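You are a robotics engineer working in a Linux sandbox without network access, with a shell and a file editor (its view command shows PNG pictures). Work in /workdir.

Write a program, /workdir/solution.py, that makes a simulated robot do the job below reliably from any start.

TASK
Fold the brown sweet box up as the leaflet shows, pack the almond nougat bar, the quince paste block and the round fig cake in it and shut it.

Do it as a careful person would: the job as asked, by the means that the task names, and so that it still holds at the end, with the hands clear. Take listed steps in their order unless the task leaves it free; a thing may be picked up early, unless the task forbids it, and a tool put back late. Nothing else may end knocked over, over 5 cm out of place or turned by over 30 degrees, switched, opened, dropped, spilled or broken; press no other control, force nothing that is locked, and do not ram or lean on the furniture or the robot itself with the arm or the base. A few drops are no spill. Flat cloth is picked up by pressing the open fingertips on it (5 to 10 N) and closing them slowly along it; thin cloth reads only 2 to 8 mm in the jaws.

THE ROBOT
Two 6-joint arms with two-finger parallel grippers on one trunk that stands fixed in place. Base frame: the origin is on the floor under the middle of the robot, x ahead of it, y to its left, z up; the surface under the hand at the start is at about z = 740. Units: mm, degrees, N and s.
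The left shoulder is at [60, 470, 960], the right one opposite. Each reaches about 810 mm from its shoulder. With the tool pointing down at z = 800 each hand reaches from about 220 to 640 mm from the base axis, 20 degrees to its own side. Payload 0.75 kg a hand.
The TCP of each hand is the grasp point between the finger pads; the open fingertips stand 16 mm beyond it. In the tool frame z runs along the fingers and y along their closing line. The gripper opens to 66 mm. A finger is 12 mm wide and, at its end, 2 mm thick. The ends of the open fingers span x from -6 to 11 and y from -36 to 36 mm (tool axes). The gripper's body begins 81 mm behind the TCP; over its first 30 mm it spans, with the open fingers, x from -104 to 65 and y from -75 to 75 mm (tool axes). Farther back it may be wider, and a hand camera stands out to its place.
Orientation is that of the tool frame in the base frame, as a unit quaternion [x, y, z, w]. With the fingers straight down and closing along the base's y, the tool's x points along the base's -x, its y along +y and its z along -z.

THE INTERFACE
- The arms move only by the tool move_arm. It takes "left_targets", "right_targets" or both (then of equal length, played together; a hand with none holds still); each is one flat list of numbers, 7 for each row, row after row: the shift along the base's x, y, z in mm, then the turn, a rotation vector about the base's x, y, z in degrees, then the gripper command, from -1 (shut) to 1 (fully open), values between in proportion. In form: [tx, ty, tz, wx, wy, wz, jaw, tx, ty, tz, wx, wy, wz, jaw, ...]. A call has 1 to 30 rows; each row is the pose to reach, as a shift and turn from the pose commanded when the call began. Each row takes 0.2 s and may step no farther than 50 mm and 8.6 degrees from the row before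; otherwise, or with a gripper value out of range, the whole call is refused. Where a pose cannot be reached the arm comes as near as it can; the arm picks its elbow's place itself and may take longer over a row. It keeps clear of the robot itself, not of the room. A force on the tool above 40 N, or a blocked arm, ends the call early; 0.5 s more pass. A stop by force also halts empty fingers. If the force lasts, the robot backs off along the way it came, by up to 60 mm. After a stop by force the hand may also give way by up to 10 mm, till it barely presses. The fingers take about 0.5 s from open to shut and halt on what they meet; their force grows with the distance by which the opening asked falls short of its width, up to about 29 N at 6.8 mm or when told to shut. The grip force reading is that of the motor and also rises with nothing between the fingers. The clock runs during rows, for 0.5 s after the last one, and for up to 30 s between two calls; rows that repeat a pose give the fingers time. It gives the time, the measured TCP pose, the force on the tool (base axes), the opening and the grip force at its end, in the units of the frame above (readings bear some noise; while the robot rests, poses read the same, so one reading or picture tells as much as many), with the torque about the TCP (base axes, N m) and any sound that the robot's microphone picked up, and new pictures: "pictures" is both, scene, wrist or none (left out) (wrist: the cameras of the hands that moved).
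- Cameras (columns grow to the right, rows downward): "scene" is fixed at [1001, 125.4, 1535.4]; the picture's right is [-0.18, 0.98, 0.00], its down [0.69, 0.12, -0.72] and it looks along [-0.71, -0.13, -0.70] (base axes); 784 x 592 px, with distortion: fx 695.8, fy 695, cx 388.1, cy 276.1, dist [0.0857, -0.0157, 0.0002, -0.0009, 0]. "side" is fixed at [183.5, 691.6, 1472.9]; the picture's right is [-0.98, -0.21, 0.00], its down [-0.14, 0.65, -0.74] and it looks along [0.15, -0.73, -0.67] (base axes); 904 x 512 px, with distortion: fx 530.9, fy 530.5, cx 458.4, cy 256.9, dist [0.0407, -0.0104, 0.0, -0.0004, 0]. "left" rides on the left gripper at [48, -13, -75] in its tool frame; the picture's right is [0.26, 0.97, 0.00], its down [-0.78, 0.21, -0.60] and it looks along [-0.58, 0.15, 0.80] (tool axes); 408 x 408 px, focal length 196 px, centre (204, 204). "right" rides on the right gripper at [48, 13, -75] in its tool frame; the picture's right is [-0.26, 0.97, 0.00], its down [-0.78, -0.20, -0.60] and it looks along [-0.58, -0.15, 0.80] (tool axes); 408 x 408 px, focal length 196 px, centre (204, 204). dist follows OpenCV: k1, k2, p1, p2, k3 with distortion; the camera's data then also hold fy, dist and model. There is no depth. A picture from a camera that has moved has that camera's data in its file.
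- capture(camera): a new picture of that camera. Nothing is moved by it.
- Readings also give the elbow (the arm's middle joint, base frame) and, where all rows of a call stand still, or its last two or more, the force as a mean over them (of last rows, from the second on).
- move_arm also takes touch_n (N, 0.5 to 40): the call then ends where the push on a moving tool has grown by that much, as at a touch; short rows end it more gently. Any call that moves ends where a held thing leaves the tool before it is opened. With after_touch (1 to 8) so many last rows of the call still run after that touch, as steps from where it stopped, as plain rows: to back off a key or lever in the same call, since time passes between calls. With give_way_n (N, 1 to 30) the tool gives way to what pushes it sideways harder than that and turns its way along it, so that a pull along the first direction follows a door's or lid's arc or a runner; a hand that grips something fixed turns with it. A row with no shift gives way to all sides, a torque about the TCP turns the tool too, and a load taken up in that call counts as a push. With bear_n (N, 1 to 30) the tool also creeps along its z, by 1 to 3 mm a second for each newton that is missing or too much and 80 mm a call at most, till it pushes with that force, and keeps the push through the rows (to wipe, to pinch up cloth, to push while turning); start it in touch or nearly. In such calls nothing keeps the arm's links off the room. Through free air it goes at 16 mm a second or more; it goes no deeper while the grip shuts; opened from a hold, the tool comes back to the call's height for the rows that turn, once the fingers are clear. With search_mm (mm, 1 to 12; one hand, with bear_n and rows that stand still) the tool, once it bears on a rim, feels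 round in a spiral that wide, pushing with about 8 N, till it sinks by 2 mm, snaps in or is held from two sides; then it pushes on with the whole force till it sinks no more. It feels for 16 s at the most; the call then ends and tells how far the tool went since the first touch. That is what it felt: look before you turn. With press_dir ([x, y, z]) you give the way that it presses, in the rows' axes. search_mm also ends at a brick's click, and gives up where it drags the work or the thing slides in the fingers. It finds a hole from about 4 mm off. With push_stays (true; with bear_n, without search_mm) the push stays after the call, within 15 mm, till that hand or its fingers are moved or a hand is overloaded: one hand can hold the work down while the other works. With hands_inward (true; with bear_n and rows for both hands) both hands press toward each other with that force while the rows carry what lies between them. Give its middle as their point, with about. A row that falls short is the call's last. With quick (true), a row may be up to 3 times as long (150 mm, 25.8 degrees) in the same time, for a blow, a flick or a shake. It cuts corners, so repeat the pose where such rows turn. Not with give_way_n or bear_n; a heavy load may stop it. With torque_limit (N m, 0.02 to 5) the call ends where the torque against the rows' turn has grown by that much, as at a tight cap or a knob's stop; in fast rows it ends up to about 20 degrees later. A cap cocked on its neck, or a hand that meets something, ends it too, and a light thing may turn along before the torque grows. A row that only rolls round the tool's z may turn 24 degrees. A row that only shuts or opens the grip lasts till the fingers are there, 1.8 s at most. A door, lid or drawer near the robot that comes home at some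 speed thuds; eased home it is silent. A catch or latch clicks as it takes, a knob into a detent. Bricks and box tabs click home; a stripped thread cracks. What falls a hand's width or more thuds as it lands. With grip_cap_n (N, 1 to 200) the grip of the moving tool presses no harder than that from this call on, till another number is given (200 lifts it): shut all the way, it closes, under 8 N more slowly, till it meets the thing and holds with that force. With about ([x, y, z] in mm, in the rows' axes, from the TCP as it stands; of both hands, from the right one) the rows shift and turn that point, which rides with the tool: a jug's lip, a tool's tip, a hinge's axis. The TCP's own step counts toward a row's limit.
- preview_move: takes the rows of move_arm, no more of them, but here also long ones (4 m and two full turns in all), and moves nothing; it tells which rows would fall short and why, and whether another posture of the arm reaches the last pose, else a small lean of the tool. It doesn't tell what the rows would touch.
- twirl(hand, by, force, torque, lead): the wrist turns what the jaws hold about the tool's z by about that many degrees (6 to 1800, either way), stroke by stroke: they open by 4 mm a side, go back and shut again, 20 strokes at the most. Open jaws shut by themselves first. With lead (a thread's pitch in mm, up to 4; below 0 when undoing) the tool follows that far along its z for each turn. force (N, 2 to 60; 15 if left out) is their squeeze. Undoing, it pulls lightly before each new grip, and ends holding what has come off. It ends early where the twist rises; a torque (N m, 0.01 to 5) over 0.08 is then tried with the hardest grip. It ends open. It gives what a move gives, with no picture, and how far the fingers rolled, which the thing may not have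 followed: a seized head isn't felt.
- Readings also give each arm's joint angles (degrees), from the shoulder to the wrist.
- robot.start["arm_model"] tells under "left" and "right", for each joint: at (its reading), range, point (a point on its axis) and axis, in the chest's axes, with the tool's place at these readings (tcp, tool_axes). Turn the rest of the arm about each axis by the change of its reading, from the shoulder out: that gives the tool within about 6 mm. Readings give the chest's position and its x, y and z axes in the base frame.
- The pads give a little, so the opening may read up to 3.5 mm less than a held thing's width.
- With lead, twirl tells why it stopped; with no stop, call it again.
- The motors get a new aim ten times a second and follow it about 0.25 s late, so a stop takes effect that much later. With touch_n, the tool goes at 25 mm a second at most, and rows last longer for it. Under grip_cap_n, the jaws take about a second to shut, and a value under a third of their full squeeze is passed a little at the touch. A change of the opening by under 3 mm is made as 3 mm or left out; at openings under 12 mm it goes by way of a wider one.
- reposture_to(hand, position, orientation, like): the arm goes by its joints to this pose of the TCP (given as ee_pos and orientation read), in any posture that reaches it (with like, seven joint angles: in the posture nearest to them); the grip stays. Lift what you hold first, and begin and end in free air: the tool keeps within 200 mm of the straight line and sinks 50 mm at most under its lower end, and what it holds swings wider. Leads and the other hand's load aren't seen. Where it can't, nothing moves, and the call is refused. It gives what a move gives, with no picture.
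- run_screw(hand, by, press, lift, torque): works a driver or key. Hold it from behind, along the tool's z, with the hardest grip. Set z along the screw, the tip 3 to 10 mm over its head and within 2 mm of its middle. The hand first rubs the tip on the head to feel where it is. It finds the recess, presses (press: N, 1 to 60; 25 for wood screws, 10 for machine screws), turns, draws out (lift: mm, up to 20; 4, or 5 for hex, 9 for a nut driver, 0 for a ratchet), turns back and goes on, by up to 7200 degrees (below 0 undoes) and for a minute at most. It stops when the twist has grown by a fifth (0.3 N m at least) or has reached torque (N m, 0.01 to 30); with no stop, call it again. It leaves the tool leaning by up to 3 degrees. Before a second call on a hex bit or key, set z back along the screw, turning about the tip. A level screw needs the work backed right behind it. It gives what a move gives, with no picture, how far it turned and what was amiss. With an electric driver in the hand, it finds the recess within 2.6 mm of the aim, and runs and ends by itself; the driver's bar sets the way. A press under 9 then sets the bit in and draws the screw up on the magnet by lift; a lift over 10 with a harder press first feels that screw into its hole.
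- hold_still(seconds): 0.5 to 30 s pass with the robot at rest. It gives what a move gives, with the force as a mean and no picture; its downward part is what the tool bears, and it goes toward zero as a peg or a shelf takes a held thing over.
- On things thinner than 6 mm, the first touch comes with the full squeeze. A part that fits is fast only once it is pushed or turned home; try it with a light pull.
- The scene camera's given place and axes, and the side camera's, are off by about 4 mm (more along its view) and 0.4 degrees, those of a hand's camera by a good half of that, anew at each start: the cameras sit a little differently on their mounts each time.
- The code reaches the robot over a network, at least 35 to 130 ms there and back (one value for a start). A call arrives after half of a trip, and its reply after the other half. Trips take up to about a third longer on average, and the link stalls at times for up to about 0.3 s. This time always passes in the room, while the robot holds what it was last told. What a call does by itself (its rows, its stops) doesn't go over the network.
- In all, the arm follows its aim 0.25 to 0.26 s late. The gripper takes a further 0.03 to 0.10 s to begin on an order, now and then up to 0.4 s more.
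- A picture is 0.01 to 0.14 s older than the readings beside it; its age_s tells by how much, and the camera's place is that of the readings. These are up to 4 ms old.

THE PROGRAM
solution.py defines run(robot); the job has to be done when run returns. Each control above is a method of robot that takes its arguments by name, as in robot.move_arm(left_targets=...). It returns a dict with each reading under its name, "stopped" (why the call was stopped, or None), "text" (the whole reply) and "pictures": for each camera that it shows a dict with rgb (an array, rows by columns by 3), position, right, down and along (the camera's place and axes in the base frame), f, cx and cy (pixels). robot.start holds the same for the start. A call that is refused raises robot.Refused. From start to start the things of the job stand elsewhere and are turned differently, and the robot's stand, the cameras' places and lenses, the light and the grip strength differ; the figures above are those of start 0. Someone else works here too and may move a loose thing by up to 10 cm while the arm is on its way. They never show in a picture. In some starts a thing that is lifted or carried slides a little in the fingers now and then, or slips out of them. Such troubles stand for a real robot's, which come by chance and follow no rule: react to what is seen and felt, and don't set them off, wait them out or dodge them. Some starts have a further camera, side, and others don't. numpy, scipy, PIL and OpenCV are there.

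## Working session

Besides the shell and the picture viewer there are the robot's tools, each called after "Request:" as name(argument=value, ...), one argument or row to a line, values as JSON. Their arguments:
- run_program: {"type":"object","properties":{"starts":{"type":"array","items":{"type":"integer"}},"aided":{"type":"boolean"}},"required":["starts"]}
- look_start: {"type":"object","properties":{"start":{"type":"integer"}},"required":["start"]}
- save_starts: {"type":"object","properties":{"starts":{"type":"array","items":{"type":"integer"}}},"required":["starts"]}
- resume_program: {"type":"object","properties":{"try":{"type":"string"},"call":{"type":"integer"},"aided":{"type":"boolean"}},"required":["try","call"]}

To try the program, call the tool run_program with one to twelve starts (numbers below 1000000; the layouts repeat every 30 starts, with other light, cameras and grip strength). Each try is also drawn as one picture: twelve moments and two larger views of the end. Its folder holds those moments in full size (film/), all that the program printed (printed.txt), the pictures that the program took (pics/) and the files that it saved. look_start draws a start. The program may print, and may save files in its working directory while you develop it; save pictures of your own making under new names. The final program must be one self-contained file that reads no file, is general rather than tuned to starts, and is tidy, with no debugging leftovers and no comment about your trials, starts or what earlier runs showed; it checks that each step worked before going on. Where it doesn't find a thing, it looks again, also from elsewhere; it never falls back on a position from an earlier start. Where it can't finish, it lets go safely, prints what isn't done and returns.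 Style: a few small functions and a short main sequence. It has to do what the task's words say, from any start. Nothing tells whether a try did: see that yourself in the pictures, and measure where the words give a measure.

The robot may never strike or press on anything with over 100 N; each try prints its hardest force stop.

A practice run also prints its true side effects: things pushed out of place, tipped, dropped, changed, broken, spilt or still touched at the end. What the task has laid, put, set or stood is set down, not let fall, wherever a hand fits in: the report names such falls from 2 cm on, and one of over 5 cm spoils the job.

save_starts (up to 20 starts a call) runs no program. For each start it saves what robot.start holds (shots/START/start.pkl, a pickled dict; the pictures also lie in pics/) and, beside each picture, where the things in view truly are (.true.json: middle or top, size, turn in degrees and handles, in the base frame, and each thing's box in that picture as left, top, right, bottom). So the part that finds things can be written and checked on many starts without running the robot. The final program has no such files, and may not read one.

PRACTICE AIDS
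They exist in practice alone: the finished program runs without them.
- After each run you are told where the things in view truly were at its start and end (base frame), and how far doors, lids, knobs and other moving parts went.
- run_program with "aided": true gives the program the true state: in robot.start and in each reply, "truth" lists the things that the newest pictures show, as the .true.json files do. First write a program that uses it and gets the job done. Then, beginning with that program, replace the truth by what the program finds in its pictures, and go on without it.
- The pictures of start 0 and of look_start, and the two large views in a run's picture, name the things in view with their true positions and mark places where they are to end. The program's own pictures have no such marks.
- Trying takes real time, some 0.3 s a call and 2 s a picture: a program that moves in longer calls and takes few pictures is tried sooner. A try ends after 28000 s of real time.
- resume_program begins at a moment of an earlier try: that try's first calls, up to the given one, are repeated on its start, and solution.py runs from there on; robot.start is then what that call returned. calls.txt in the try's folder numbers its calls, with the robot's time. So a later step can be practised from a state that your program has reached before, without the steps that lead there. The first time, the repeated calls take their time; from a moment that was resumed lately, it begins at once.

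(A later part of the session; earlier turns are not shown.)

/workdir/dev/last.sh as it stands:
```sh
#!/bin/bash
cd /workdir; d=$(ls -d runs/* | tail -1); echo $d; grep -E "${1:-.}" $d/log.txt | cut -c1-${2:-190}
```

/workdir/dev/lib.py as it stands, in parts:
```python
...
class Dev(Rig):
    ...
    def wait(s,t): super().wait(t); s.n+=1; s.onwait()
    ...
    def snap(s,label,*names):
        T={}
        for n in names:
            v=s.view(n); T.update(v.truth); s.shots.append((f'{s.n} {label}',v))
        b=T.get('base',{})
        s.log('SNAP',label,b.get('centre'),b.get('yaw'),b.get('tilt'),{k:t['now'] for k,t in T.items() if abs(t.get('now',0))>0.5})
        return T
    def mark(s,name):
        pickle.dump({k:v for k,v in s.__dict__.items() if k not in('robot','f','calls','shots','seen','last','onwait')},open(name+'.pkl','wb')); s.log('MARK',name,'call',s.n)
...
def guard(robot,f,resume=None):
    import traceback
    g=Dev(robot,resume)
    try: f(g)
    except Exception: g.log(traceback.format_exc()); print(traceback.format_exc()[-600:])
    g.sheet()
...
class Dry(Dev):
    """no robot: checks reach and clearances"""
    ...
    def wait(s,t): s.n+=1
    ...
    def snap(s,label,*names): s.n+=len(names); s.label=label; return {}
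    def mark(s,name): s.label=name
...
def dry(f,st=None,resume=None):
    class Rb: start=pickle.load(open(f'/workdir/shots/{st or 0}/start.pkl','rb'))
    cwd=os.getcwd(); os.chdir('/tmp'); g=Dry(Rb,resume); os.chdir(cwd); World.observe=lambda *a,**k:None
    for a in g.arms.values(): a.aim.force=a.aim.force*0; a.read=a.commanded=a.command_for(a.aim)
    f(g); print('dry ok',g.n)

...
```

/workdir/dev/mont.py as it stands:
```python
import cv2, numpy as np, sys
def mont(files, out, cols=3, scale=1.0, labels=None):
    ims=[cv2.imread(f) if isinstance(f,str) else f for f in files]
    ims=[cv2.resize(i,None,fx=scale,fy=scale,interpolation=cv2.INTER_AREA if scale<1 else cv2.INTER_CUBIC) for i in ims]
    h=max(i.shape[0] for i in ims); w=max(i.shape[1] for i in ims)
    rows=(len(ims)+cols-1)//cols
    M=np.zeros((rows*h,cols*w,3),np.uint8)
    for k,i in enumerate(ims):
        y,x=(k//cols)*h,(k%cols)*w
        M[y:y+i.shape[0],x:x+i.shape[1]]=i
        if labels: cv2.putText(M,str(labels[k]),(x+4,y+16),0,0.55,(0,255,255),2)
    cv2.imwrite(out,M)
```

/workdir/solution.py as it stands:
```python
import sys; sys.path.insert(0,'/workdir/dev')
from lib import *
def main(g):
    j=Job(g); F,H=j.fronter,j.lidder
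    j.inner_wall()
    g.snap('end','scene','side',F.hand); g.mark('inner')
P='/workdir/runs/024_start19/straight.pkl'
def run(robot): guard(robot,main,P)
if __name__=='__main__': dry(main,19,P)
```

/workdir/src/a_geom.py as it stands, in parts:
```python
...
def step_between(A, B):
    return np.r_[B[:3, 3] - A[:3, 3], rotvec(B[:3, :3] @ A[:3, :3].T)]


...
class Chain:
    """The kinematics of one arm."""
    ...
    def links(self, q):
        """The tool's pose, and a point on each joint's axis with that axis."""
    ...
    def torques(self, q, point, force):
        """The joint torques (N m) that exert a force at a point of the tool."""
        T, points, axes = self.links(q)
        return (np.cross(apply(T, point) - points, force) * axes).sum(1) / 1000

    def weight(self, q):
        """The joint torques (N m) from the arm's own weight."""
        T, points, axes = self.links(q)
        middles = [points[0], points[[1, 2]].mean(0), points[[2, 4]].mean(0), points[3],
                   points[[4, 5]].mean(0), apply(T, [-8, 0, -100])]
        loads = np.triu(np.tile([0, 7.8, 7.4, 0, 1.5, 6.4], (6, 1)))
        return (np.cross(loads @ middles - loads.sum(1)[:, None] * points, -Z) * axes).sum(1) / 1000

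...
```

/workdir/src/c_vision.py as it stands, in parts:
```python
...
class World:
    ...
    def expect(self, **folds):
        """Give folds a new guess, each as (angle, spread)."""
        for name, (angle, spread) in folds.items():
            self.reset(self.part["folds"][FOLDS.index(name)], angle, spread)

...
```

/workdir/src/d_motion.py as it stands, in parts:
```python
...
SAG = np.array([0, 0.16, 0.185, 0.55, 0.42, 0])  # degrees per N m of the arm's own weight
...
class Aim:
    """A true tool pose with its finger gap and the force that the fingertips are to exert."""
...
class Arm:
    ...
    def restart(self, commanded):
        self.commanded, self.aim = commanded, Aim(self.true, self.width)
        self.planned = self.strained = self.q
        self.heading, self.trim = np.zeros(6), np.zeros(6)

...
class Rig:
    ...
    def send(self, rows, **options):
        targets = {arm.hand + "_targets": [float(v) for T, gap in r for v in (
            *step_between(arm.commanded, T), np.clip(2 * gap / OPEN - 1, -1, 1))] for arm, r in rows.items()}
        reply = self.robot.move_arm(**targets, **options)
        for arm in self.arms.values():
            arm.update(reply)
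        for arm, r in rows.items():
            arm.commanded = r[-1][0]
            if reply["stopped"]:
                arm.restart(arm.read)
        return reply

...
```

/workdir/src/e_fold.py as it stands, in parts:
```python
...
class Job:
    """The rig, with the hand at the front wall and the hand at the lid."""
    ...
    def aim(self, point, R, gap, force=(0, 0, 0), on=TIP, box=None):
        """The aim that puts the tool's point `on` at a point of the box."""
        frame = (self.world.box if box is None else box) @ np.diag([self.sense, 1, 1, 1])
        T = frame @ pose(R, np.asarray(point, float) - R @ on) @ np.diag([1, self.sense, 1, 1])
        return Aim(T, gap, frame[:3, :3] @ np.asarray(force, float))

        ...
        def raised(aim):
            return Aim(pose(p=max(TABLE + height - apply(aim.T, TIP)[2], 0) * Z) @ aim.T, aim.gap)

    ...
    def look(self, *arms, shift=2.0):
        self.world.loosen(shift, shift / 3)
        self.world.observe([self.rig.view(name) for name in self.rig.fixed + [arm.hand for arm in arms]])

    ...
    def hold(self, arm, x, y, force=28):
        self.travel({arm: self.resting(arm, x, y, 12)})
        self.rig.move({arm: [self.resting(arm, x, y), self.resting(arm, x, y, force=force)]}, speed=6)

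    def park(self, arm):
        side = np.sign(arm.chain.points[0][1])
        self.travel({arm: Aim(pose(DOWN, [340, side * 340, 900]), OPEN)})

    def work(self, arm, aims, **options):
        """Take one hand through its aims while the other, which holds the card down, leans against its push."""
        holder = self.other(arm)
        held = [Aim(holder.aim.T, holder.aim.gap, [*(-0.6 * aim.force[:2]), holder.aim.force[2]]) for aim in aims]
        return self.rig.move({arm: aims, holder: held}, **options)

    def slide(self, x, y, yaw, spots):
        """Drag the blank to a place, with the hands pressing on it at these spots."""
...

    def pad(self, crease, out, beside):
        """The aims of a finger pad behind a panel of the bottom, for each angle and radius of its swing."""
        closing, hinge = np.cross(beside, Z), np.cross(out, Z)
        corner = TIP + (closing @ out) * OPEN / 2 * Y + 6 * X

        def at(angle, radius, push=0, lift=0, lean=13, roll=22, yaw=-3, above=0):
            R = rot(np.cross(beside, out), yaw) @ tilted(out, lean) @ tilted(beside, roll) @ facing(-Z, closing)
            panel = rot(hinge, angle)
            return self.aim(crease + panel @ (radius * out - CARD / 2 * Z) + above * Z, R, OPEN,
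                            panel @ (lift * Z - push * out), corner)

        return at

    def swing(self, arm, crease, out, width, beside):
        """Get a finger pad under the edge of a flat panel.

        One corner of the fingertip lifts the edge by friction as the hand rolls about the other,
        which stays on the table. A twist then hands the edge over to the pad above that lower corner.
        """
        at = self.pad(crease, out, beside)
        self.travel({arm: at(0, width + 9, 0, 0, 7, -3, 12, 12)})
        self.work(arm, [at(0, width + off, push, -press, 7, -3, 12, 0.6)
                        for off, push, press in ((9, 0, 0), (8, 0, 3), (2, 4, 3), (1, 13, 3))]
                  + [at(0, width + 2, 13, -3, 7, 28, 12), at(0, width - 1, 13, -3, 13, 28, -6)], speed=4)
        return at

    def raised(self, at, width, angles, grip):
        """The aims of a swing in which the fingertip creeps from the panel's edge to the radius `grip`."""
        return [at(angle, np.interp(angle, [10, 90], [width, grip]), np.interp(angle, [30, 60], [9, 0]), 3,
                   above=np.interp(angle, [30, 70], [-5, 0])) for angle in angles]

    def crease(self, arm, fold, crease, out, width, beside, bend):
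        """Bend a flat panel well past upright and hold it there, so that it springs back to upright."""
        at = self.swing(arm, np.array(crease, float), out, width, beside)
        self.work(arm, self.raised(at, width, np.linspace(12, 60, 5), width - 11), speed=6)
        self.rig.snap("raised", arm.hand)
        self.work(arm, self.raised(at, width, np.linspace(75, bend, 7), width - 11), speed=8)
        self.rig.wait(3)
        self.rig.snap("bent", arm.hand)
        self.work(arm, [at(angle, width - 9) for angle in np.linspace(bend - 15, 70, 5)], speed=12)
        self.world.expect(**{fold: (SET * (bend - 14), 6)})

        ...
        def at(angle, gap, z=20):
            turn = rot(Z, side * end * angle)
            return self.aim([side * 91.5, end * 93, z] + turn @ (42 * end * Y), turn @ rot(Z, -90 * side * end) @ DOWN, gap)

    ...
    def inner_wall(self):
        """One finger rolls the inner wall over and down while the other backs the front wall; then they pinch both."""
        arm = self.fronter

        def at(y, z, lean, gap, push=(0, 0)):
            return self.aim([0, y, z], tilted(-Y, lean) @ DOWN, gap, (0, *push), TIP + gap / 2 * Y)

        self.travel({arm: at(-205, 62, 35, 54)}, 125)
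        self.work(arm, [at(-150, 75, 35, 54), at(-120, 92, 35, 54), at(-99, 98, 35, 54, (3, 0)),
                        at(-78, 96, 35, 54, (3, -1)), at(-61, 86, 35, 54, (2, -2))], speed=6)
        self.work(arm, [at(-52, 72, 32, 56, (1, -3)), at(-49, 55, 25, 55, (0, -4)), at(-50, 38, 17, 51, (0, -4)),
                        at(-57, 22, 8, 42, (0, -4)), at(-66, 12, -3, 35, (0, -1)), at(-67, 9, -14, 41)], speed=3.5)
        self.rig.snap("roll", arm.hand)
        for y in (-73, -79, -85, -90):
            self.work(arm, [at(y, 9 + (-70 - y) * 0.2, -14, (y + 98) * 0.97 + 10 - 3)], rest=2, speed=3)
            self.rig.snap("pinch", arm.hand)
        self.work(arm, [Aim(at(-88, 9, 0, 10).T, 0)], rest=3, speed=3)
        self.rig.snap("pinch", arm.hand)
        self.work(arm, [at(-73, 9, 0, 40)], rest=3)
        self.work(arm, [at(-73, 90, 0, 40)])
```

Request:
resume_program(
  try="024_start19",
  call=157,
  aided=true,
)

```text
start 19: the program ran to its end; ended at 355 s after 19 calls; force stops 0; side effects: none; picture: runs/026_start19/film.png
truly, at the start (base frame, mm): brown sweet box middle [404.0, -196.0, 741.0], turned -3.0 degrees; almond nougat bar middle [308.0, -535.0, 750.0], turned -124.0 degrees; brown sweet box inside top [404.0, -194.0, 743.0], turned -3.0 degrees; quince paste block middle [447.0, -585.0, 751.0], turned -19.0 degrees; round fig cake middle [399.0, 275.0, 751.0], turned 48.0 degrees; brown sweet box left lid wing middle [307.0, 54.0, 741.0], turned to 0.0 degrees (shut 90.0, open 0.0); brown sweet box left back ear middle [292.0, -68.0, 741.0], turned to 0.0 degrees (shut 90.0, open 0.0); brown sweet box lid middle [415.0, 45.0, 741.0], turned to 0.0 degrees (shut 90.0, open 0.0); brown sweet box back wall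 middle [409.0, -72.0, 741.0], turned to -0.0 degrees (shut 90.0, open 0.0); brown sweet box left side middle [286.0, -190.0, 741.0], turned to 0.0 degrees (shut 90.0, open 0.0); brown sweet box lid flap middle [420.0, 159.0, 741.0], turned to 0.0 degrees (shut 90.0, open 0.0); brown sweet box right lid wing middle [523.0, 44.0, 741.0], turned to 0.0 degrees (shut 90.0, open 0.0); brown sweet box right back ear middle [527.0, -79.0, 741.0], turned to 0.0 degrees (shut 90.0, open 0.0); brown sweet box inner wall middle [395.0, -378.0, 741.0], turned to -0.0 degrees (shut 90.0, open 0.0); brown sweet box wall top middle [396.0, -349.0, 741.0], turned to -0.0 degrees (shut 90.0, open 0.0); brown sweet box front wall middle [398.0, -319.0, 741.0], turned to -0.0 degrees (shut 90.0, open 0.0)
truly, at the end (base frame, mm): brown sweet box middle [385.0, 4.0, 742.0], turned 1.0 degrees; almond nougat bar middle [308.0, -535.0, 750.0], turned -124.0 degrees; brown sweet box inside top [385.0, 5.0, 743.0], turned 1.0 degrees; quince paste block middle [447.0, -585.0, 751.0], turned -19.0 degrees; round fig cake middle [398.0, 408.0, 751.0], turned 57.0 degrees; brown sweet box back wall middle [383.0, 127.0, 742.0], turned to -0.0 degrees (shut 90.0, open 0.0); brown sweet box right back ear middle [447.0, 104.0, 769.0], turned to 77.1 degrees (shut 90.0, open 0.0); brown sweet box inner wall middle [387.0, -99.0, 796.0], turned to 62.2 degrees (shut 90.0, open 0.0); brown sweet box left back ear middle [320.0, 103.0, 768.0], turned to 76.4 degrees (shut 90.0, open 0.0); brown sweet box wall top middle [387.0, -125.0, 787.0], turned to 53.2 degrees (shut 90.0, open 0.0); brown sweet box front wall middle [387.0, -110.0, 762.0], turned to 51.7 degrees (shut 90.0, open 0.0);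 brown sweet box right front ear middle [450.0, -91.0, 769.0], turned to 85.2 degrees (shut 90.0, open 0.0); brown sweet box left front ear middle [324.0, -92.0, 768.0], turned to 86.8 degrees (shut 90.0, open 0.0); brown sweet box lid middle [381.0, 245.0, 741.0], turned to 0.0 degrees (shut 90.0, open 0.0); brown sweet box right side middle [478.0, 5.0, 768.0], turned to 87.3 degrees (shut 90.0, open 0.0); brown sweet box right lid wing middle [488.0, 250.0, 742.0], turned to 0.1 degrees (shut 90.0, open 0.0)
truly, parts that move: brown sweet box left lid wing turns from 90 (shut) to 0 (open) degrees: 0 at the start, 0 to 0.1 on the way, 0.1 at the end; brown sweet box left back ear turns from 90 (shut) to 0 (open) degrees: 0 at the start, 0 to 76.4 on the way, 76.4 at the end; brown sweet box lid turns from 90 (shut) to 0 (open) degrees: 0 at the start, -0.4 to 0 on the way, 0 at the end; brown sweet box back wall turns from 90 (shut) to 0 (open) degrees: -0 at the start, -1.4 to 3.2 on the way, -0 at the end; brown sweet box left side turns from 90 (shut) to 0 (open) degrees: 0 at the start, 0 to 90 on the way, 89.9 at the end; brown sweet box lid flap turns from 90 (shut) to 0 (open) degrees: 0 at the start, 0 to 0 on the way, 0 at the end; brown sweet box right lid wing turns from 90 (shut) to 0 (open) degrees: 0 at the start, 0 to 0.1 on the way, 0.1 at the end; brown sweet box right back ear turns from 90 (shut) to 0 (open) degrees: 0 at the start, 0 to 77.6 on the way, 77.1 at the end
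```

```bash
cd /workdir && bash dev/last.sh 'LOOK|SNAP|MARK|Error|Fail|reach|sound|stop|click| r ' 240 | sed "s/'//g; s/\.0,/,/g; s/earB.: [0-9.]*, //g"
```

```text
runs/026_start19
[158 t=329.7 w=8]   r 24 tip [  -1.9 -227.3   47.1] miss [-1.9 -0.2  0.6] w 54.0 0.1 F [0.5 0.4 1.8]  
[159 t=336.2 w=18]   r 29 tip [ -0.3 -87.2  68.4] miss [-0.3 -4.1 -2.1] w 53.6 0.1 F [-3.7 -6.9  2.9]  
[160 t=341.6 w=28]   r 24 tip [  0.2 -82.4  17.1] miss [0.2 4.5 3.2] w 39.5 1.9 F [-1.  -1.   1.6]  
[161 t=341.6 w=29] SNAP roll [383, -2, 741.0] 1.0 0 {inner: 50.6, front: 90.2, top: 97.6, earFR: 90.4, earFL: 89.8, sideR: 90.4, sideL: 90.0}
[162 t=343.5 w=33]   r 3 tip [  1.1 -88.2  15.2] miss [ 1.1 -0.   1.8] w 31.5 0.8 F [3.6 4.8 0.3]  
[163 t=343.5 w=33] SNAP pinch [383, -2, 741.0] 1.0 0 {inner: 66, front: 88.9, top: 94, earFR: 89.5, earFL: 89.6, sideR: 89.9, sideL: 89.9}
[164 t=345.2 w=36]   r 4 tip [  1.1 -88.9  18.3] miss [0. 0. 0.] w 24.7 11.0 F [ 0.6 -0.8  1.9] stopped in row 4 (right hand): the held thing left the tool; the commanded pose is now the measured one 
[164 t=345.2 w=36]   l 4 tip [  6.9 136.2   2.8] miss [0. 0. 0.] w 49.0 0.2 F [-0.9  0.8  5.8] stopped in row 4 (right hand): the held thing left the tool; the commanded pose is now the measured one 
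[165 t=345.2 w=37] SNAP pinch [384, -2, 743.0] 1.0 1 {inner: 84.2, front: 90.5, top: 80.6, back: 0.7, earFR: 90, earFL: 90, sideR: 89.9, sideL: 89.9}
[166 t=346.9 w=40]   r 5 tip [  4.5 -86.7  27.5] miss [0. 0. 0.] w 18.6 6.0 F [-0.1  0.4  0.4] stopped in row 4 (right hand): the held thing left the tool; the commanded pose is now the measured one 
[166 t=346.9 w=40]   l 5 tip [  9.2 134.8   4.1] miss [0. 0. 0.] w 49.0 0.1 F [ 0.9  0.1 -0.3] stopped in row 4 (right hand): the held thing left the tool; the commanded pose is now the measured one 
[167 t=346.9 w=40] SNAP pinch [386, 0, 747.0] 1.0 3 {inner: 95.3, front: 90.4, top: 73.8, back: 3.2, earFR: 90, earFL: 90, sideR: 89.9, sideL: 89.9}
[168 t=349.3 w=44]   r 8 tip [  4.3 -90.9  24.5] miss [4.3 6.3 9.7] w 15.6 4.4 F [1.  0.5 2.2]  
[169 t=349.3 w=44] SNAP pinch [386, -1, 745.0] 1.0 2 {inner: 105.8, front: 90.2, top: 69.2, back: 2.1, earFR: 89.7, earFL: 89.7, sideR: 89.7, sideL: 89.9}
[170 t=351.2 w=48]   r 6 tip [  3.1 -87.9  17.5] miss [3.1 5.1 8.5] w 8.4 26.6 F [ 3.7  3.5 -2.1]  
[171 t=351.2 w=48] SNAP pinch [386, 3, 744.0] 1.0 1 {inner: 112.2, front: 90.1, back: -1.4, top: 67.8, earFR: 89.7, earFL: 89.7, sideR: 89.6, sideL: 89.9}
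[172 t=353.4 w=52]   r 4 tip [  3.  -87.5  17.6] miss [3.  5.5 8.6] w 40.3 0.1 F [0.6 0.5 0.8]  
[173 t=354.8 w=54]   r 4 tip [  3.9 -87.6 101. ] miss [ 3.9  5.4 11. ] w 40.3 0.1 F [ 0.3  0.5 -1.5]  
[176 t=354.8 w=56] SNAP end [385, 4, 742.0] 1.0 0 {inner: 62.2, top: 53.2, front: 51.7, earFR: 85.2, earFL: 86.8, sideR: 87.3}
[176 t=354.8 w=56] MARK inner call 176
```

```bash
cd /workdir && cat > dev/an10.py <<'EOF'
import sys; sys.path.insert(0,'/workdir/dev')
from lib import *
st=pickle.load(open('/workdir/shots/19/start.pkl','rb')); ch={h:Chain(st,h) for h in HANDS}
E=[];Q=[]
for r in('021','022','025'):
  for h,rows,q,pl,read,W in pickle.load(open(glob.glob(f'/workdir/runs/{r}*/calls.pkl')[0],'rb')):
    c=ch[h]; T,p,ax=c.links(q); tau=c.torques(q,0*X,W[:3])+ax@W[3:]
    qc=q-SAG*c.weight(q)-GIVE*tau; E.append(step_between(rows[-1],c.fk(qc))); Q.append(c.ik(rows[-1],q)-qc)
E=np.array(E); print(len(E),E.mean(0),E.std(0),np.abs(E).max(0)); print(np.round(np.mean(Q,0),2).tolist(),np.round(np.std(Q,0),2).tolist())
EOF
python dev/an10.py
```

```text
117 [ 0.9 -0.5  3.1  0.  -0.2 -0.1] [3.  2.4 4.5 0.6 0.5 0.4] [ 7.4  9.1 12.4  1.7  1.5  1. ]
[0.04, 0.38, -0.01, -0.01, -0.07, 0.04] [0.37, 0.51, 0.29, 0.27, 0.47, 0.32]
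```

```bash
cd /workdir
python - <<'EOF'
s=open('/workdir/src/e_fold.py').read()
i=s.index('        self.work(arm, [at(-52, 72')
s=s[:i]+'''        self.work(arm, [at(-52, 72, 32, 56, (1, -3)), at(-49, 55, 25, 55, (0, -4)), at(-50, 38, 17, 51, (0, -4)),
                        at(-57, 22, 8, 42, (0, -4)), at(-66, 12, -3, 35, (0, -3)), at(-69, 10, -14, 37),
                        at(-76, 11, -14, 28), at(-82, 13, -14, 22), at(-88, 15, -9, 12), Aim(at(-88, 15, 0, 10).T, 0),
                        Aim(at(-88, 15, 0, 10).T, 0), Aim(at(-88, 6, 0, 10).T, 0, -14 * Z)], speed=12, rest=2, grip_cap_n=16)
        self.rig.snap("pinch", arm.hand)
        self.work(arm, [at(-73, 9, 0, 40)], rest=3)
        self.work(arm, [at(-73, 90, 0, 40)])


'''
open('/workdir/src/e_fold.py','w').write(s)
EOF
python solution.py | cut -c1-200
```

```text
dry ok 166
```

Request:
resume_program(
  try="024_start19",
  call=157,
  aided=true,
)

```text
start 19: the program ran to its end; ended at 346 s after 9 calls; force stops 0; side effects: sweet box back is still touched; sweet box lid is still touched; picture: runs/027_start19/film.png
truly, at the start (base frame, mm): brown sweet box middle [404.0, -196.0, 741.0], turned -3.0 degrees; almond nougat bar middle [308.0, -535.0, 750.0], turned -124.0 degrees; brown sweet box inside top [404.0, -194.0, 743.0], turned -3.0 degrees; quince paste block middle [447.0, -585.0, 751.0], turned -19.0 degrees; round fig cake middle [399.0, 275.0, 751.0], turned 48.0 degrees; brown sweet box left lid wing middle [307.0, 54.0, 741.0], turned to 0.0 degrees (shut 90.0, open 0.0); brown sweet box left back ear middle [292.0, -68.0, 741.0], turned to 0.0 degrees (shut 90.0, open 0.0); brown sweet box lid middle [415.0, 45.0, 741.0], turned to 0.0 degrees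 (shut 90.0, open 0.0); brown sweet box back wall middle [409.0, -72.0, 741.0], turned to -0.0 degrees (shut 90.0, open 0.0); brown sweet box left side middle [286.0, -190.0, 741.0], turned to 0.0 degrees (shut 90.0, open 0.0); brown sweet box lid flap middle [420.0, 159.0, 741.0], turned to 0.0 degrees (shut 90.0, open 0.0); brown sweet box right lid wing middle [523.0, 44.0, 741.0], turned to 0.0 degrees (shut 90.0, open 0.0); brown sweet box right back ear middle [527.0, -79.0, 741.0], turned to 0.0 degrees (shut 90.0, open 0.0); brown sweet box inner wall middle [395.0, -378.0, 741.0], turned to -0.0 degrees (shut 90.0, open 0.0); brown sweet box wall top middle [396.0, -349.0, 741.0], turned to -0.0 degrees (shut 90.0, open 0.0); brown sweet box front wall middle [398.0, -319.0, 741.0], turned to -0.0 degrees (shut 90.0, open 0.0)
truly, at the end (base frame, mm): brown sweet box middle [383.0, -3.0, 741.0], turned 1.0 degrees; almond nougat bar middle [308.0, -535.0, 750.0], turned -124.0 degrees; brown sweet box inside top [383.0, -1.0, 743.0], turned 1.0 degrees; quince paste block middle [447.0, -585.0, 751.0], turned -19.0 degrees; round fig cake middle [398.0, 402.0, 751.0], turned 56.0 degrees; brown sweet box back wall middle [381.0, 121.0, 741.0], turned to -0.0 degrees (shut 90.0, open 0.0); brown sweet box inner wall middle [385.0, -111.0, 806.0], turned to 33.3 degrees (shut 90.0, open 0.0); brown sweet box right back ear middle [446.0, 98.0, 769.0], turned to 77.5 degrees (shut 90.0, open 0.0); brown sweet box wall top middle [385.0, -131.0, 786.0], turned to 54.8 degrees (shut 90.0, open 0.0); brown sweet box left back ear middle [318.0, 97.0, 768.0], turned to 76.3 degrees (shut 90.0, open 0.0); brown sweet box front wall middle [385.0, -116.0, 762.0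], turned to 51.1 degrees (shut 90.0, open 0.0); brown sweet box right front ear middle [448.0, -97.0, 769.0], turned to 85.1 degrees (shut 90.0, open 0.0); brown sweet box left front ear middle [322.0, -98.0, 768.0], turned to 86.7 degrees (shut 90.0, open 0.0); brown sweet box lid middle [379.0, 239.0, 741.0], turned to 0.0 degrees (shut 90.0, open 0.0); brown sweet box right lid wing middle [487.0, 244.0, 742.0], turned to 0.1 degrees (shut 90.0, open 0.0); brown sweet box right side middle [476.0, -1.0, 768.0], turned to 87.3 degrees (shut 90.0, open 0.0)
truly, parts that move: brown sweet box left lid wing turns from 90 (shut) to 0 (open) degrees: 0 at the start, 0 to 0.1 on the way, 0.1 at the end; brown sweet box left back ear turns from 90 (shut) to 0 (open) degrees: 0 at the start, 0 to 76.3 on the way, 76.3 at the end; brown sweet box lid turns from 90 (shut) to 0 (open) degrees: 0 at the start, 0 to 0 on the way, 0 at the end; brown sweet box back wall turns from 90 (shut) to 0 (open) degrees: -0 at the start, -0 to 1.7 on the way, -0 at the end; brown sweet box left side turns from 90 (shut) to 0 (open) degrees: 0 at the start, 0 to 90 on the way, 90 at the end; brown sweet box lid flap turns from 90 (shut) to 0 (open) degrees: 0 at the start, 0 to 0 on the way, 0 at the end; brown sweet box right lid wing turns from 90 (shut) to 0 (open) degrees: 0 at the start, 0 to 0.1 on the way, 0.1 at the end; brown sweet box right back ear turns from 90 (shut) to 0 (open) degrees: 0 at the start, 0 to 77.6 on the way, 77.5 at the end
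```

```bash
cd /workdir && bash dev/last.sh 'LOOK|SNAP|MARK|Error|Fail|reach|sound|stop|click| r ' 240 | sed "s/'//g; s/\.0,/,/g; s/earB.: [0-9.]*, //g"
```

```text
runs/027_start19
[158 t=329.9 w=8]   r 24 tip [  -2.7 -227.3   46.2] miss [-2.7 -0.2 -0.3] w 54.0 0.1 F [0.5 0.4 1.6]  
[159 t=336.4 w=20]   r 29 tip [ -0.3 -87.3  68.6] miss [-0.3 -4.1 -1.9] w 53.6 0.1 F [-3.4 -6.7  3.1]  
[160 t=342.2 w=32]   r 26 tip [  0.7 -87.3  18. ] miss [ 0.7  5.7 12. ] w 21.3 17.1 F [-1.7 -2.3 26.4]  
[161 t=342.2 w=33] SNAP pinch [383, -2, 741.0] 1.0 0 {inner: 64, front: 88.9, top: 96.1, earFR: 89.6, earFL: 89.6, sideR: 90.3, sideL: 90.0}
[162 t=344.1 w=36]   r 6 tip [ -0.9 -88.2  14.7] miss [-0.9  4.8  5.7] w 40.3 1.2 F [-1.9  1.2 -1.2]  
[163 t=345.6 w=39]   r 4 tip [ -1.1 -94.1  91. ] miss [-1.1 -1.1  1. ] w 39.9 0.2 F [ 0.5  0.4 -1.8]  
[166 t=345.6 w=42] SNAP end [383, -3, 741.0] 1.0 0 {inner: 33.3, top: 54.8, front: 51.1, earFR: 85.1, earFL: 86.7, sideR: 87.3}
[166 t=345.6 w=42] MARK inner call 166
```

```bash
cd /workdir
python - <<'EOF'
s=open('/workdir/src/d_motion.py').read()
s=s.replace("                arm.restart(arm.read)","                arm.restart(arm.chain.fk(arm.q - SAG * arm.chain.weight(arm.q)))")
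open('/workdir/src/d_motion.py','w').write(s)
s=open('/workdir/src/e_fold.py').read()
i=s.index('        self.work(arm, [at(-52, 72')
s=s[:i]+'''        self.work(arm, [at(-52, 72, 32, 56, (1, -3)), at(-49, 55, 25, 55, (0, -4)), at(-50, 38, 17, 51, (0, -4)),
                        at(-57, 22, 8, 43, (0, -4)), at(-66, 11, -3, 37, (0, -4)), at(-72, 8, -14, 39, (-3, -3)),
                        at(-72, 13, -14, 39, (-4, 1))], speed=4)
        self.rig.snap("roll", arm.hand)
        self.work(arm, [at(-76, 15, -14, 28), at(-82, 17, -14, 21), at(-88, 19, -13, 12), Aim(at(-88, 19, -8, 14).T, 0),
                        Aim(at(-88, 17, 0, 10).T, 0)], speed=1, rest=1)
        self.rig.snap("pinch", arm.hand)
        self.work(arm, [Aim(at(-88, 17, 0, 10).T, 0)], rest=4, grip_cap_n=7)
        self.rig.snap("light", arm.hand)
        self.work(arm, [Aim(at(-88, 6, 0, 10).T, 0, -10 * Z)], speed=2, rest=2)
        self.rig.snap("down", arm.hand)
        self.work(arm, [at(-73, 9, 0, 40)], rest=3, grip_cap_n=200)
        self.work(arm, [at(-73, 90, 0, 40)])


'''
open('/workdir/src/e_fold.py','w').write(s)
EOF
python solution.py | cut -c1-200
cat > dev/ev.sh <<'EOF'
#!/bin/bash
bash /workdir/dev/last.sh "LOOK|SNAP|MARK|RES|Error|Fail|reach|sound|stop|click${1:+|$1}" ${2:-240} | sed "s/'//g; s/\.0,/,/g; s/earB.: [0-9.]*, //g"
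EOF
```

```text
dry ok 172
```

Request:
resume_program(
  try="024_start19",
  call=157,
  aided=true,
)

```text
start 19: the program ran to its end; ended at 354 s after 15 calls; force stops 0; side effects: sweet box back is still touched; sweet box lid is still touched; picture: runs/028_start19/film.png
truly, at the start (base frame, mm): brown sweet box middle [404.0, -196.0, 741.0], turned -3.0 degrees; almond nougat bar middle [308.0, -535.0, 750.0], turned -124.0 degrees; brown sweet box inside top [404.0, -194.0, 743.0], turned -3.0 degrees; quince paste block middle [447.0, -585.0, 751.0], turned -19.0 degrees; round fig cake middle [399.0, 275.0, 751.0], turned 48.0 degrees; brown sweet box left lid wing middle [307.0, 54.0, 741.0], turned to 0.0 degrees (shut 90.0, open 0.0); brown sweet box left back ear middle [292.0, -68.0, 741.0], turned to 0.0 degrees (shut 90.0, open 0.0); brown sweet box lid middle [415.0, 45.0, 741.0], turned to 0.0 degrees (shut 90.0, open 0.0); brown sweet box back wall middle [409.0, -72.0, 741.0], turned to -0.0 degrees (shut 90.0, open 0.0); brown sweet box left side middle [286.0, -190.0, 741.0], turned to 0.0 degrees (shut 90.0, open 0.0); brown sweet box lid flap middle [420.0, 159.0, 741.0], turned to 0.0 degrees (shut 90.0, open 0.0); brown sweet box right lid wing middle [523.0, 44.0, 741.0], turned to 0.0 degrees (shut 90.0, open 0.0); brown sweet box right back ear middle [527.0, -79.0, 741.0], turned to 0.0 degrees (shut 90.0, open 0.0); brown sweet box inner wall middle [395.0, -378.0, 741.0], turned to -0.0 degrees (shut 90.0, open 0.0); brown sweet box wall top middle [396.0, -349.0, 741.0], turned to -0.0 degrees (shut 90.0, open 0.0); brown sweet box front wall middle [398.0, -319.0, 741.0], turned to -0.0 degrees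 (shut 90.0, open 0.0)
truly, at the end (base frame, mm): brown sweet box middle [384.0, -2.0, 741.0], turned 1.0 degrees; almond nougat bar middle [308.0, -535.0, 750.0], turned -124.0 degrees; brown sweet box inside top [384.0, 0.0, 743.0], turned 1.0 degrees; quince paste block middle [447.0, -585.0, 751.0], turned -19.0 degrees; round fig cake middle [398.0, 403.0, 751.0], turned 56.0 degrees; brown sweet box back wall middle [381.0, 121.0, 741.0], turned to -0.0 degrees (shut 90.0, open 0.0); brown sweet box wall top middle [386.0, -95.0, 795.0], turned to 80.9 degrees (shut 90.0, open 0.0); brown sweet box right back ear middle [444.0, 99.0, 768.0], turned to 77.5 degrees (shut 90.0, open 0.0); brown sweet box inner wall middle [385.0, -92.0, 769.0], turned to 98.2 degrees (shut 90.0, open 0.0); brown sweet box front wall middle [386.0, -99.0, 768.0], turned to 89.5 degrees (shut 90.0, open 0.0); brown sweet box left back ear middle [319.0, 97.0, 768.0], turned to 76.3 degrees (shut 90.0, open 0.0); brown sweet box lid middle [379.0, 239.0, 741.0], turned to 0.0 degrees (shut 90.0, open 0.0); brown sweet box right side middle [475.0, 0.0, 768.0], turned to 90.3 degrees (shut 90.0, open 0.0); brown sweet box right lid wing middle [487.0, 245.0, 742.0], turned to 0.1 degrees (shut 90.0, open 0.0); brown sweet box left side middle [292.0, -4.0, 768.0], turned to 89.9 degrees (shut 90.0, open 0.0); brown sweet box left lid wing middle [271.0, 241.0, 742.0], turned to 0.1 degrees (shut 90.0, open 0.0)
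truly, parts that move: brown sweet box left lid wing turns from 90 (shut) to 0 (open) degrees: 0 at the start, 0 to 0.1 on the way, 0.1 at the end; brown sweet box left back ear turns from 90 (shut) to 0 (open) degrees: 0 at the start, 0 to 76.3 on the way, 76.3 at the end; brown sweet box lid turns from 90 (shut) to 0 (open) degrees: 0 at the start, 0 to 0 on the way, 0 at the end; brown sweet box back wall turns from 90 (shut) to 0 (open) degrees: -0 at the start, -0 to 1.7 on the way, -0 at the end; brown sweet box left side turns from 90 (shut) to 0 (open) degrees: 0 at the start, 0 to 90 on the way, 89.9 at the end; brown sweet box lid flap turns from 90 (shut) to 0 (open) degrees: 0 at the start, 0 to 0 on the way, 0 at the end; brown sweet box right lid wing turns from 90 (shut) to 0 (open) degrees: 0 at the start, 0 to 0.1 on the way, 0.1 at the end; brown sweet box right back ear turns from 90 (shut) to 0 (open) degrees: 0 at the start, 0 to 77.6 on the way, 77.5 at the end
```

```bash
cd /workdir && bash dev/ev.sh ' r '
```

```text
runs/028_start19
[158 t=329.7 w=8]   r 24 tip [  -1.9 -227.3   47.1] miss [-1.9 -0.2  0.6] w 54.0 0.1 F [0.5 0.4 1.8]  
[159 t=336.2 w=20]   r 29 tip [ -0.3 -87.2  68.4] miss [-0.3 -4.1 -2.1] w 53.6 0.1 F [-3.7 -6.9  2.9]  
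[160 t=341.8 w=31]   r 25 tip [ -0.5 -90.6  19.3] miss [-0.5  0.4  1.6] w 38.8 1.9 F [ 0.8  3.6 -2.4]  
[161 t=341.8 w=32] SNAP roll [383, -2, 741.0] 1.0 0 {inner: 59.8, front: 89.6, top: 96.8, earFR: 89.6, earFL: 89.6, sideR: 90.4, sideL: 90.0}
[162 t=345.6 w=40]   r 15 tip [  1.3 -92.8  23.1] miss [1.3 0.2 6.1] w 8.4 27.2 F [ 0.5 -0.1  3.8]  
[163 t=345.6 w=40] SNAP pinch [384, -2, 741.0] 1.0 0 {inner: 111.1, front: 90, top: 68.9, earFR: 89.6, earFL: 89.6, sideR: 90.3, sideL: 90.0}
[164 t=347.3 w=44]   r 5 tip [  1.3 -92.8  22.8] miss [1.3 0.2 5.8] w 8.7 9.2 F [-0.5  0.6  3.2]  
[165 t=347.3 w=44] SNAP light [384, -2, 741.0] 1.0 0 {inner: 108.7, front: 89.9, top: 71.4, earFR: 89.6, earFL: 89.6, sideR: 90.3, sideL: 90.0}
[166 t=350.0 w=51]   r 10 tip [ -0.4 -92.9   4.3] miss [-0.4  0.1 -1.7] w 9.1 5.8 F [-0.5  2.2  6.9]  [heard: click, click]
[166 t=350.0 w=51]   l 10 tip [  7.3 136.2   2.6] miss [-0.6  0.3 -0.1] w 49.0 0.8 F [ 1.1 -2.7 22.9]  [heard: click, click]
[167 t=350.0 w=51] SNAP down [384, -2, 741.0] 1.0 0 {front: 89.6, inner: 99.1, top: 81.3, earFR: 89.6, earFL: 89.6, sideR: 90.3, sideL: 89.9}
[168 t=351.7 w=54]   r 5 tip [  0.2 -95.3   8. ] miss [ 0.2 -2.3 -1. ] w 40.3 0.1 F [ 0.7  0.  -1.8]  
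[169 t=353.2 w=55]   r 4 tip [  3.9 -92.9  89.4] miss [ 3.9  0.1 -0.6] w 40.3 0.0 F [-0.4  0.3 -2.6]  
[172 t=353.2 w=58] SNAP end [384, -2, 741.0] 1.0 0 {top: 80.9, inner: 98.2, front: 89.5, earFR: 89.6, earFL: 89.6, sideR: 90.3, sideL: 89.9}
[172 t=353.2 w=58] MARK inner call 172
```

```bash
cd /workdir
python - <<'EOF'
s=open('/workdir/src/e_fold.py').read().rstrip()+'''

    def back_wall(self):
        arm, hinge = self.lidder, 96.5 * Y
        at = self.swing(arm, hinge, Y, 280, -X)
        self.work(arm, self.raised(at, 280, np.linspace(2.5, 91, 16), 255), speed=14)
        self.rig.wait(2)
        self.rig.snap("back", "scene")
        self.work(arm, [self.aim(hinge + rot(X, angle) @ [0, 252, 1.5], DOWN, OPEN, on=TIP - 33 * Y)
                        for angle in np.linspace(100, 0, 11)], speed=16)
        self.rig.snap("flat", "scene")
        self.rig.wait(3)


'''
s=s.replace('''        self.work(arm, self.raised(at, width, np.linspace(75, bend, 7), width - 11), speed=8)''','''        self.work(arm, self.raised(at, width, np.linspace(75, bend, 7), width - 9), speed=8)''')
s=s.replace("np.linspace(bend - 15, 70, 5)]","np.linspace(bend - 15, bend * 0.45, 5)]")
open('/workdir/src/e_fold.py','w').write(s)
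EOF
cat > solution.py <<'EOF'
import sys; sys.path.insert(0,'/workdir/dev')
from lib import *
def main(g):
    j=Job(g); F,H=j.fronter,j.lidder
    g.world.expect(front=(90,.5),top=(85,3),inner=(95,3),sideR=(90,.3),sideL=(90,.3),earFR=(90,.1),earFL=(90,.1))
    j.look(F)
    j.slide(415,-120,0,{F:(10,0),H:(0,250)}); g.mark('slid')
    j.hold(F,10,0,22)
    j.back_wall()
    j.hold(F,15,200,25); g.snap('held','scene'); j.look(H); g.mark('back')
    j.crease(H,'wingL',[-87,275,0],-X,44.5,Y,165); j.look(H); g.mark('wingL')
    j.crease(H,'flap',[0,332.5,0],Y,44,-X,108); j.look(H); g.mark('flap')
    j.hold(F,-15,200,25); j.look(H)
    j.crease(H,'wingR',[87,275,0],X,44.5,Y,165); j.look(H); g.mark('wingR')
    j.park(F); j.park(H)
    g.snap('end','scene','side'); g.mark('lid')
P='/workdir/runs/028_start19/inner.pkl'
def run(robot): guard(robot,main,P)
if __name__=='__main__': Dry.verbose=True; dry(main,19,P)
EOF
python solution.py | cut -c1-200
```

```text
dry 177  [('r', [47.0, -130.0, 30.0]), ('l', [44.0, 100.0, 35.0])] {'lf:lid': 1, 'rf:top': -10, 'rf:inner': -10, 'rf:front': -10, 'rf:earFR': -9}
dry 185 slid [('l', [13.0, 339.0, 14.0]), ('r', [15.0, 8.0, 8.0])] {'lq5': 7, 'lf:flap': 1}Traceback (most recent call last):
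  File "/workdir/solution.py", line 19, in <module>
    if __name__=='__main__': Dry.verbose=True; dry(main,19,P)
                                               ~~~^^^^^^^^^^^
  File "/workdir/dev/lib.py", line 140, in dry
    f(g); print('dry ok',g.n)
    ~^^^
  File "/workdir/solution.py", line 9, in main
    j.back_wall()
    ~~~~~~~~~~~^^
  File "/workdir/src/e_fold.py", line 193, in back_wall
    self.work(arm, self.raised(at, 280, np.linspace(2.5, 91, 16), 255), speed=14)
    ~~~~~~~~~^^^^^^^^^^^^^^^^^^^^^^^^^^^^^^^^^^^^^^^^^^^^^^^^^^^^^^^^^^^^^^^^^^^^
  File "/workdir/src/e_fold.py", line 71, in work
    return self.rig.move({arm: aims, holder: held}, **options)
           ~~~~~~~~~~~~~^^^^^^^^^^^^^^^^^^^^^^^^^^^^^^^^^^^^^^
  File "/workdir/dev/lib.py", line 130, in move
    def move(s,paths,**o): return super().move({a:[Aim(x.T,x.gap) for x in p] for a,p in paths.items()},**o)
                                  ~~~~~~~~~~~~^^^^^^^^^^^^^^^^^^^^^^^^^^^^^^^^^^^^^^^^^^^^^^^^^^^^^^^^^^^^^^
  File "/workdir/src/d_motion.py", line 95, in move
    rows[arm] += [(arm.command_for(step), step.gap) for step in steps]
                   ~~~~~~~~~~~~~~~^^^^^^
  File "/workdir/src/d_motion.py", line 67, in command_for
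    raise Failed(f"the {self.hand} hand cannot reach {aim.T[:3, 3].round()}")
lib.Failed: the left hand cannot reach [ 418.  -55. 1021.]
```

```bash
cd /workdir && python - <<'EOF'
s=open('/workdir/src/e_fold.py').read()
s=s.replace('''    def raised(self, at, width, angles, grip):''','''    def raised(self, at, width, angles, grip, lean=13):''')
s=s.replace('''                   above=np.interp(angle, [30, 70], [-5, 0])) for''','''                   np.interp(angle, [40, 85], [13, lean]), above=np.interp(angle, [30, 70], [-5, 0])) for''')
s=s.replace("arm, hinge = self.lidder, 96.5 * Y","arm, hinge = self.lidder, np.array([40, 96.5, 0])")
s=s.replace("np.linspace(2.5, 91, 16), 255)","np.linspace(2.5, 91, 16), 255, 35)").replace("np.linspace(100, 0, 11)","np.linspace(62, 0, 8)")
open('/workdir/src/e_fold.py','w').write(s)
EOF
sed -i "s/\[0,332.5,0\]/[40,332.5,0]/; s/j.slide(415,-120/j.slide(405,-130/" solution.py; python solution.py 2>&1| cut -c1-200 | grep -v '^  '
```

```text
dry 177  [('r', [35.0, -142.0, 29.0]), ('l', [31.0, 88.0, 35.0])] {'lf:lid': 1, 'rf:front': -10, 'rf:top': -10, 'rf:inner': -9, 'rf:earFR': -7, 'lf:earBR': -4}
dry 185 slid [('l', [53.0, 338.0, 15.0]), ('r', [14.0, 8.0, 7.0])] {'lq5': 7}
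dry 186 slid [('l', [48.0, 200.0, 250.0]), ('r', [14.0, 8.0, 7.0])] {'lq5': 11}
dry 200 back [('l', [-107.0, 274.0, 17.0])] {'lplat': 26, 'hands': 5}
dry 201 back [('l', [-94.0, 262.0, 14.0]), ('r', [20.0, 214.0, 19.0])] {'lq5': 7, 'lplat': 23, 'hands': 2, 'lf:wingL': 1}
dry 202 back [('l', [-67.0, 261.0, 55.0]), ('r', [20.0, 214.0, 19.0])] {'lq5': 7, 'hands': 10}
dry 204 raised [('l', [-14.0, 264.0, 27.0]), ('r', [20.0, 214.0, 19.0])] {'hands': 8}
dry 207 bent [('l', [-65.0, 263.0, 55.0]), ('r', [20.0, 214.0, 19.0])] {'hands': 7}
dry 211 wingL [('l', [42.0, 353.0, 18.0])] {'hands': 10}
dry 212 wingL [('l', [53.0, 338.0, 15.0]), ('r', [20.0, 214.0, 19.0])] {'lq5': 7}
dry 213 wingL [('l', [55.0, 312.0, 59.0]), ('r', [20.0, 214.0, 19.0])] {'lq5': 10, 'hands': 4}
dry 215 raised [('l', [52.0, 285.0, 52.0]), ('r', [20.0, 214.0, 19.0])] {'hands': 2}
dry 218 bent [('l', [50.0, 326.0, 39.0]), ('r', [20.0, 214.0, 19.0])] {'hands': 2}
dry 223 flap [('r', [-11.0, 214.0, 18.0])] {'hands': 18}
dry 227 flap [('l', [108.0, 273.0, 20.0])] {'hands': 10}
dry 228 flap [('l', [105.0, 260.0, 30.0]), ('r', [-11.0, 214.0, 18.0])] {'hands': 19}
dry 229 flap [('l', [80.0, 261.0, 61.0]), ('r', [-11.0, 214.0, 18.0])] {'hands': 19}
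dry 231 raised [('l', [22.0, 264.0, 24.0]), ('r', [-11.0, 214.0, 18.0])] {'hands': 5}
dry 234 bent [('l', [75.0, 266.0, 53.0]), ('r', [-11.0, 214.0, 18.0])] {'hands': 4}
dry ok 241
```

```bash
cd /workdir && python - <<'EOF'
s=open('/workdir/src/e_fold.py').read()
s=s.replace("def pad(self, crease, out, beside):","def pad(self, crease, out, beside, flip=1):")
s=s.replace("closing, hinge = np.cross(beside, Z), np.cross(out, Z)","closing, hinge = flip * np.cross(beside, Z), np.cross(out, Z)")
s=s.replace("OPEN / 2 * Y + 6 * X\n","OPEN / 2 * Y + 6 * flip * X\n")
s=s.replace("def swing(self, arm, crease, out, width, beside):","def swing(self, arm, crease, out, width, beside, flip=1):")
s=s.replace("at = self.pad(crease, out, beside)","at = self.pad(crease, out, beside, flip)")
s=s.replace("def crease(self, arm, fold, crease, out, width, beside, bend):","def crease(self, arm, fold, crease, out, width, beside, bend, flip=1):")
s=s.replace("out, width, beside)\n        self.work(arm, self.raised","out, width, beside, flip)\n        self.work(arm, self.raised")
s=s.replace("grip, lean=13):","grip, lean=13, roll=22):").replace("[13, lean]), above","[13, lean]), np.interp(angle, [30, 80], [22, roll]),\n                   above")
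s=s.replace("np.array([40, 96.5, 0])","np.array([-40, 96.5, 0])").replace("hinge, Y, 280, -X)","hinge, Y, 280, X, -1)").replace("255, 35)","255, 30, -10)")
open('/workdir/src/e_fold.py','w').write(s)
EOF
cat > solution.py <<'EOF'
import sys; sys.path.insert(0,'/workdir/dev')
from lib import *
def main(g):
    j=Job(g); F,H=j.fronter,j.lidder
    g.world.expect(front=(90,.5),top=(85,3),inner=(95,3),sideR=(90,.3),sideL=(90,.3),earFR=(90,.1),earFL=(90,.1))
    j.look(F)
    j.slide(370,-150,0,{F:(10,0),H:(0,250)}); g.mark('slid')
    j.hold(F,10,0,22)
    j.back_wall()
    j.hold(F,-15,185,25); g.snap('held','scene'); j.look(H); g.mark('back')
    j.crease(H,'wingR',[87,280,0],X,44.5,Y,165,-1); j.look(H); g.mark('wingR')
    j.slide(425,-210,0,{F:(10,0),H:(0,280)})
    j.hold(F,20,190,28); j.look(H); g.mark('slid2')
    j.crease(H,'wingL',[-87,280,0],-X,44.5,Y,165,-1); j.look(H); g.mark('wingL')
    j.crease(H,'flap',[-20,332.5,0],Y,44,-X,108); j.look(H); g.mark('flap')
    j.park(F); j.park(H)
    g.snap('end','scene','side'); g.mark('lid')
P='/workdir/runs/028_start19/inner.pkl'
def run(robot): guard(robot,main,P)
if __name__=='__main__': Dry.verbose=True; dry(main,19,P)
EOF
python solution.py 2>&1| cut -c1-200 | grep -v '^  '
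```

```text
dry 177  [('r', [-6.0, -163.0, 27.0]), ('l', [-11.0, 65.0, 35.0])] {'lf:lid': 1, 'rf:top': -10, 'rf:inner': -10, 'rf:front': -10, 'rf:earFR': -5, 'lf:earBL': -11, 'rf:earFL': -5}
dry 185 slid [('l', [-45.0, 340.0, 13.0]), ('r', [14.0, 7.0, 6.0])] {'lf:flap': -1}
dry 191 back [('l', [-38.0, 382.0, 3.0]), ('r', [14.0, 7.0, 6.0])] {'lf:flap': 0}
dry 194 flat [('r', [-13.0, 194.0, 21.0])] {'lf:flap': 0}
dry 195 flat [('r', [-11.0, 198.0, 14.0])] {'lf:flap': 0}
dry 213 wingR [('r', [90.0, -61.0, 32.0]), ('l', [74.0, 198.0, 38.0])] {'rf:sideR': -12, 'rf:top': -12, 'rf:inner': -12, 'lf:wingR': -10, 'rf:front': -12, 'rf:earFR': -12}
dry 218 wingR [('r', [23.0, 199.0, 22.0])] {'hands': 2}
dry 219 wingR [('r', [26.0, 202.0, 15.0])] {'hands': 2}
dry 223 slid2 [('l', [-107.0, 279.0, 41.0])] {'hands': 1}
dry 224 slid2 [('l', [-107.0, 279.0, 18.0])] {'hands': 19}
dry 225 slid2 [('l', [-93.0, 267.0, 16.0]), ('r', [26.0, 202.0, 15.0])] {'lq5': 7, 'hands': 8}
dry 226 slid2 [('l', [-66.0, 265.0, 60.0]), ('r', [26.0, 202.0, 15.0])] {'lq5': 12}
dry 228 raised [('l', [-13.0, 268.0, 30.0]), ('r', [26.0, 202.0, 15.0])] {'hands': 14}
dry 231 bent [('l', [-65.0, 267.0, 59.0]), ('r', [26.0, 202.0, 15.0])] {'hands': 18}
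dry 235 wingL [('l', [-18.0, 352.0, 18.0])] {'hands': 16}
dry 239 raised [('l', [-10.0, 284.0, 52.0]), ('r', [26.0, 202.0, 15.0])] {'hands': 1}
dry 242 bent [('l', [-7.0, 323.0, 49.0]), ('r', [26.0, 202.0, 15.0])] {'hands': 8}
dry 246 flap [('r', [-86.0, -130.0, 149.0])] {'lf:flap': -1}
dry ok 249
```

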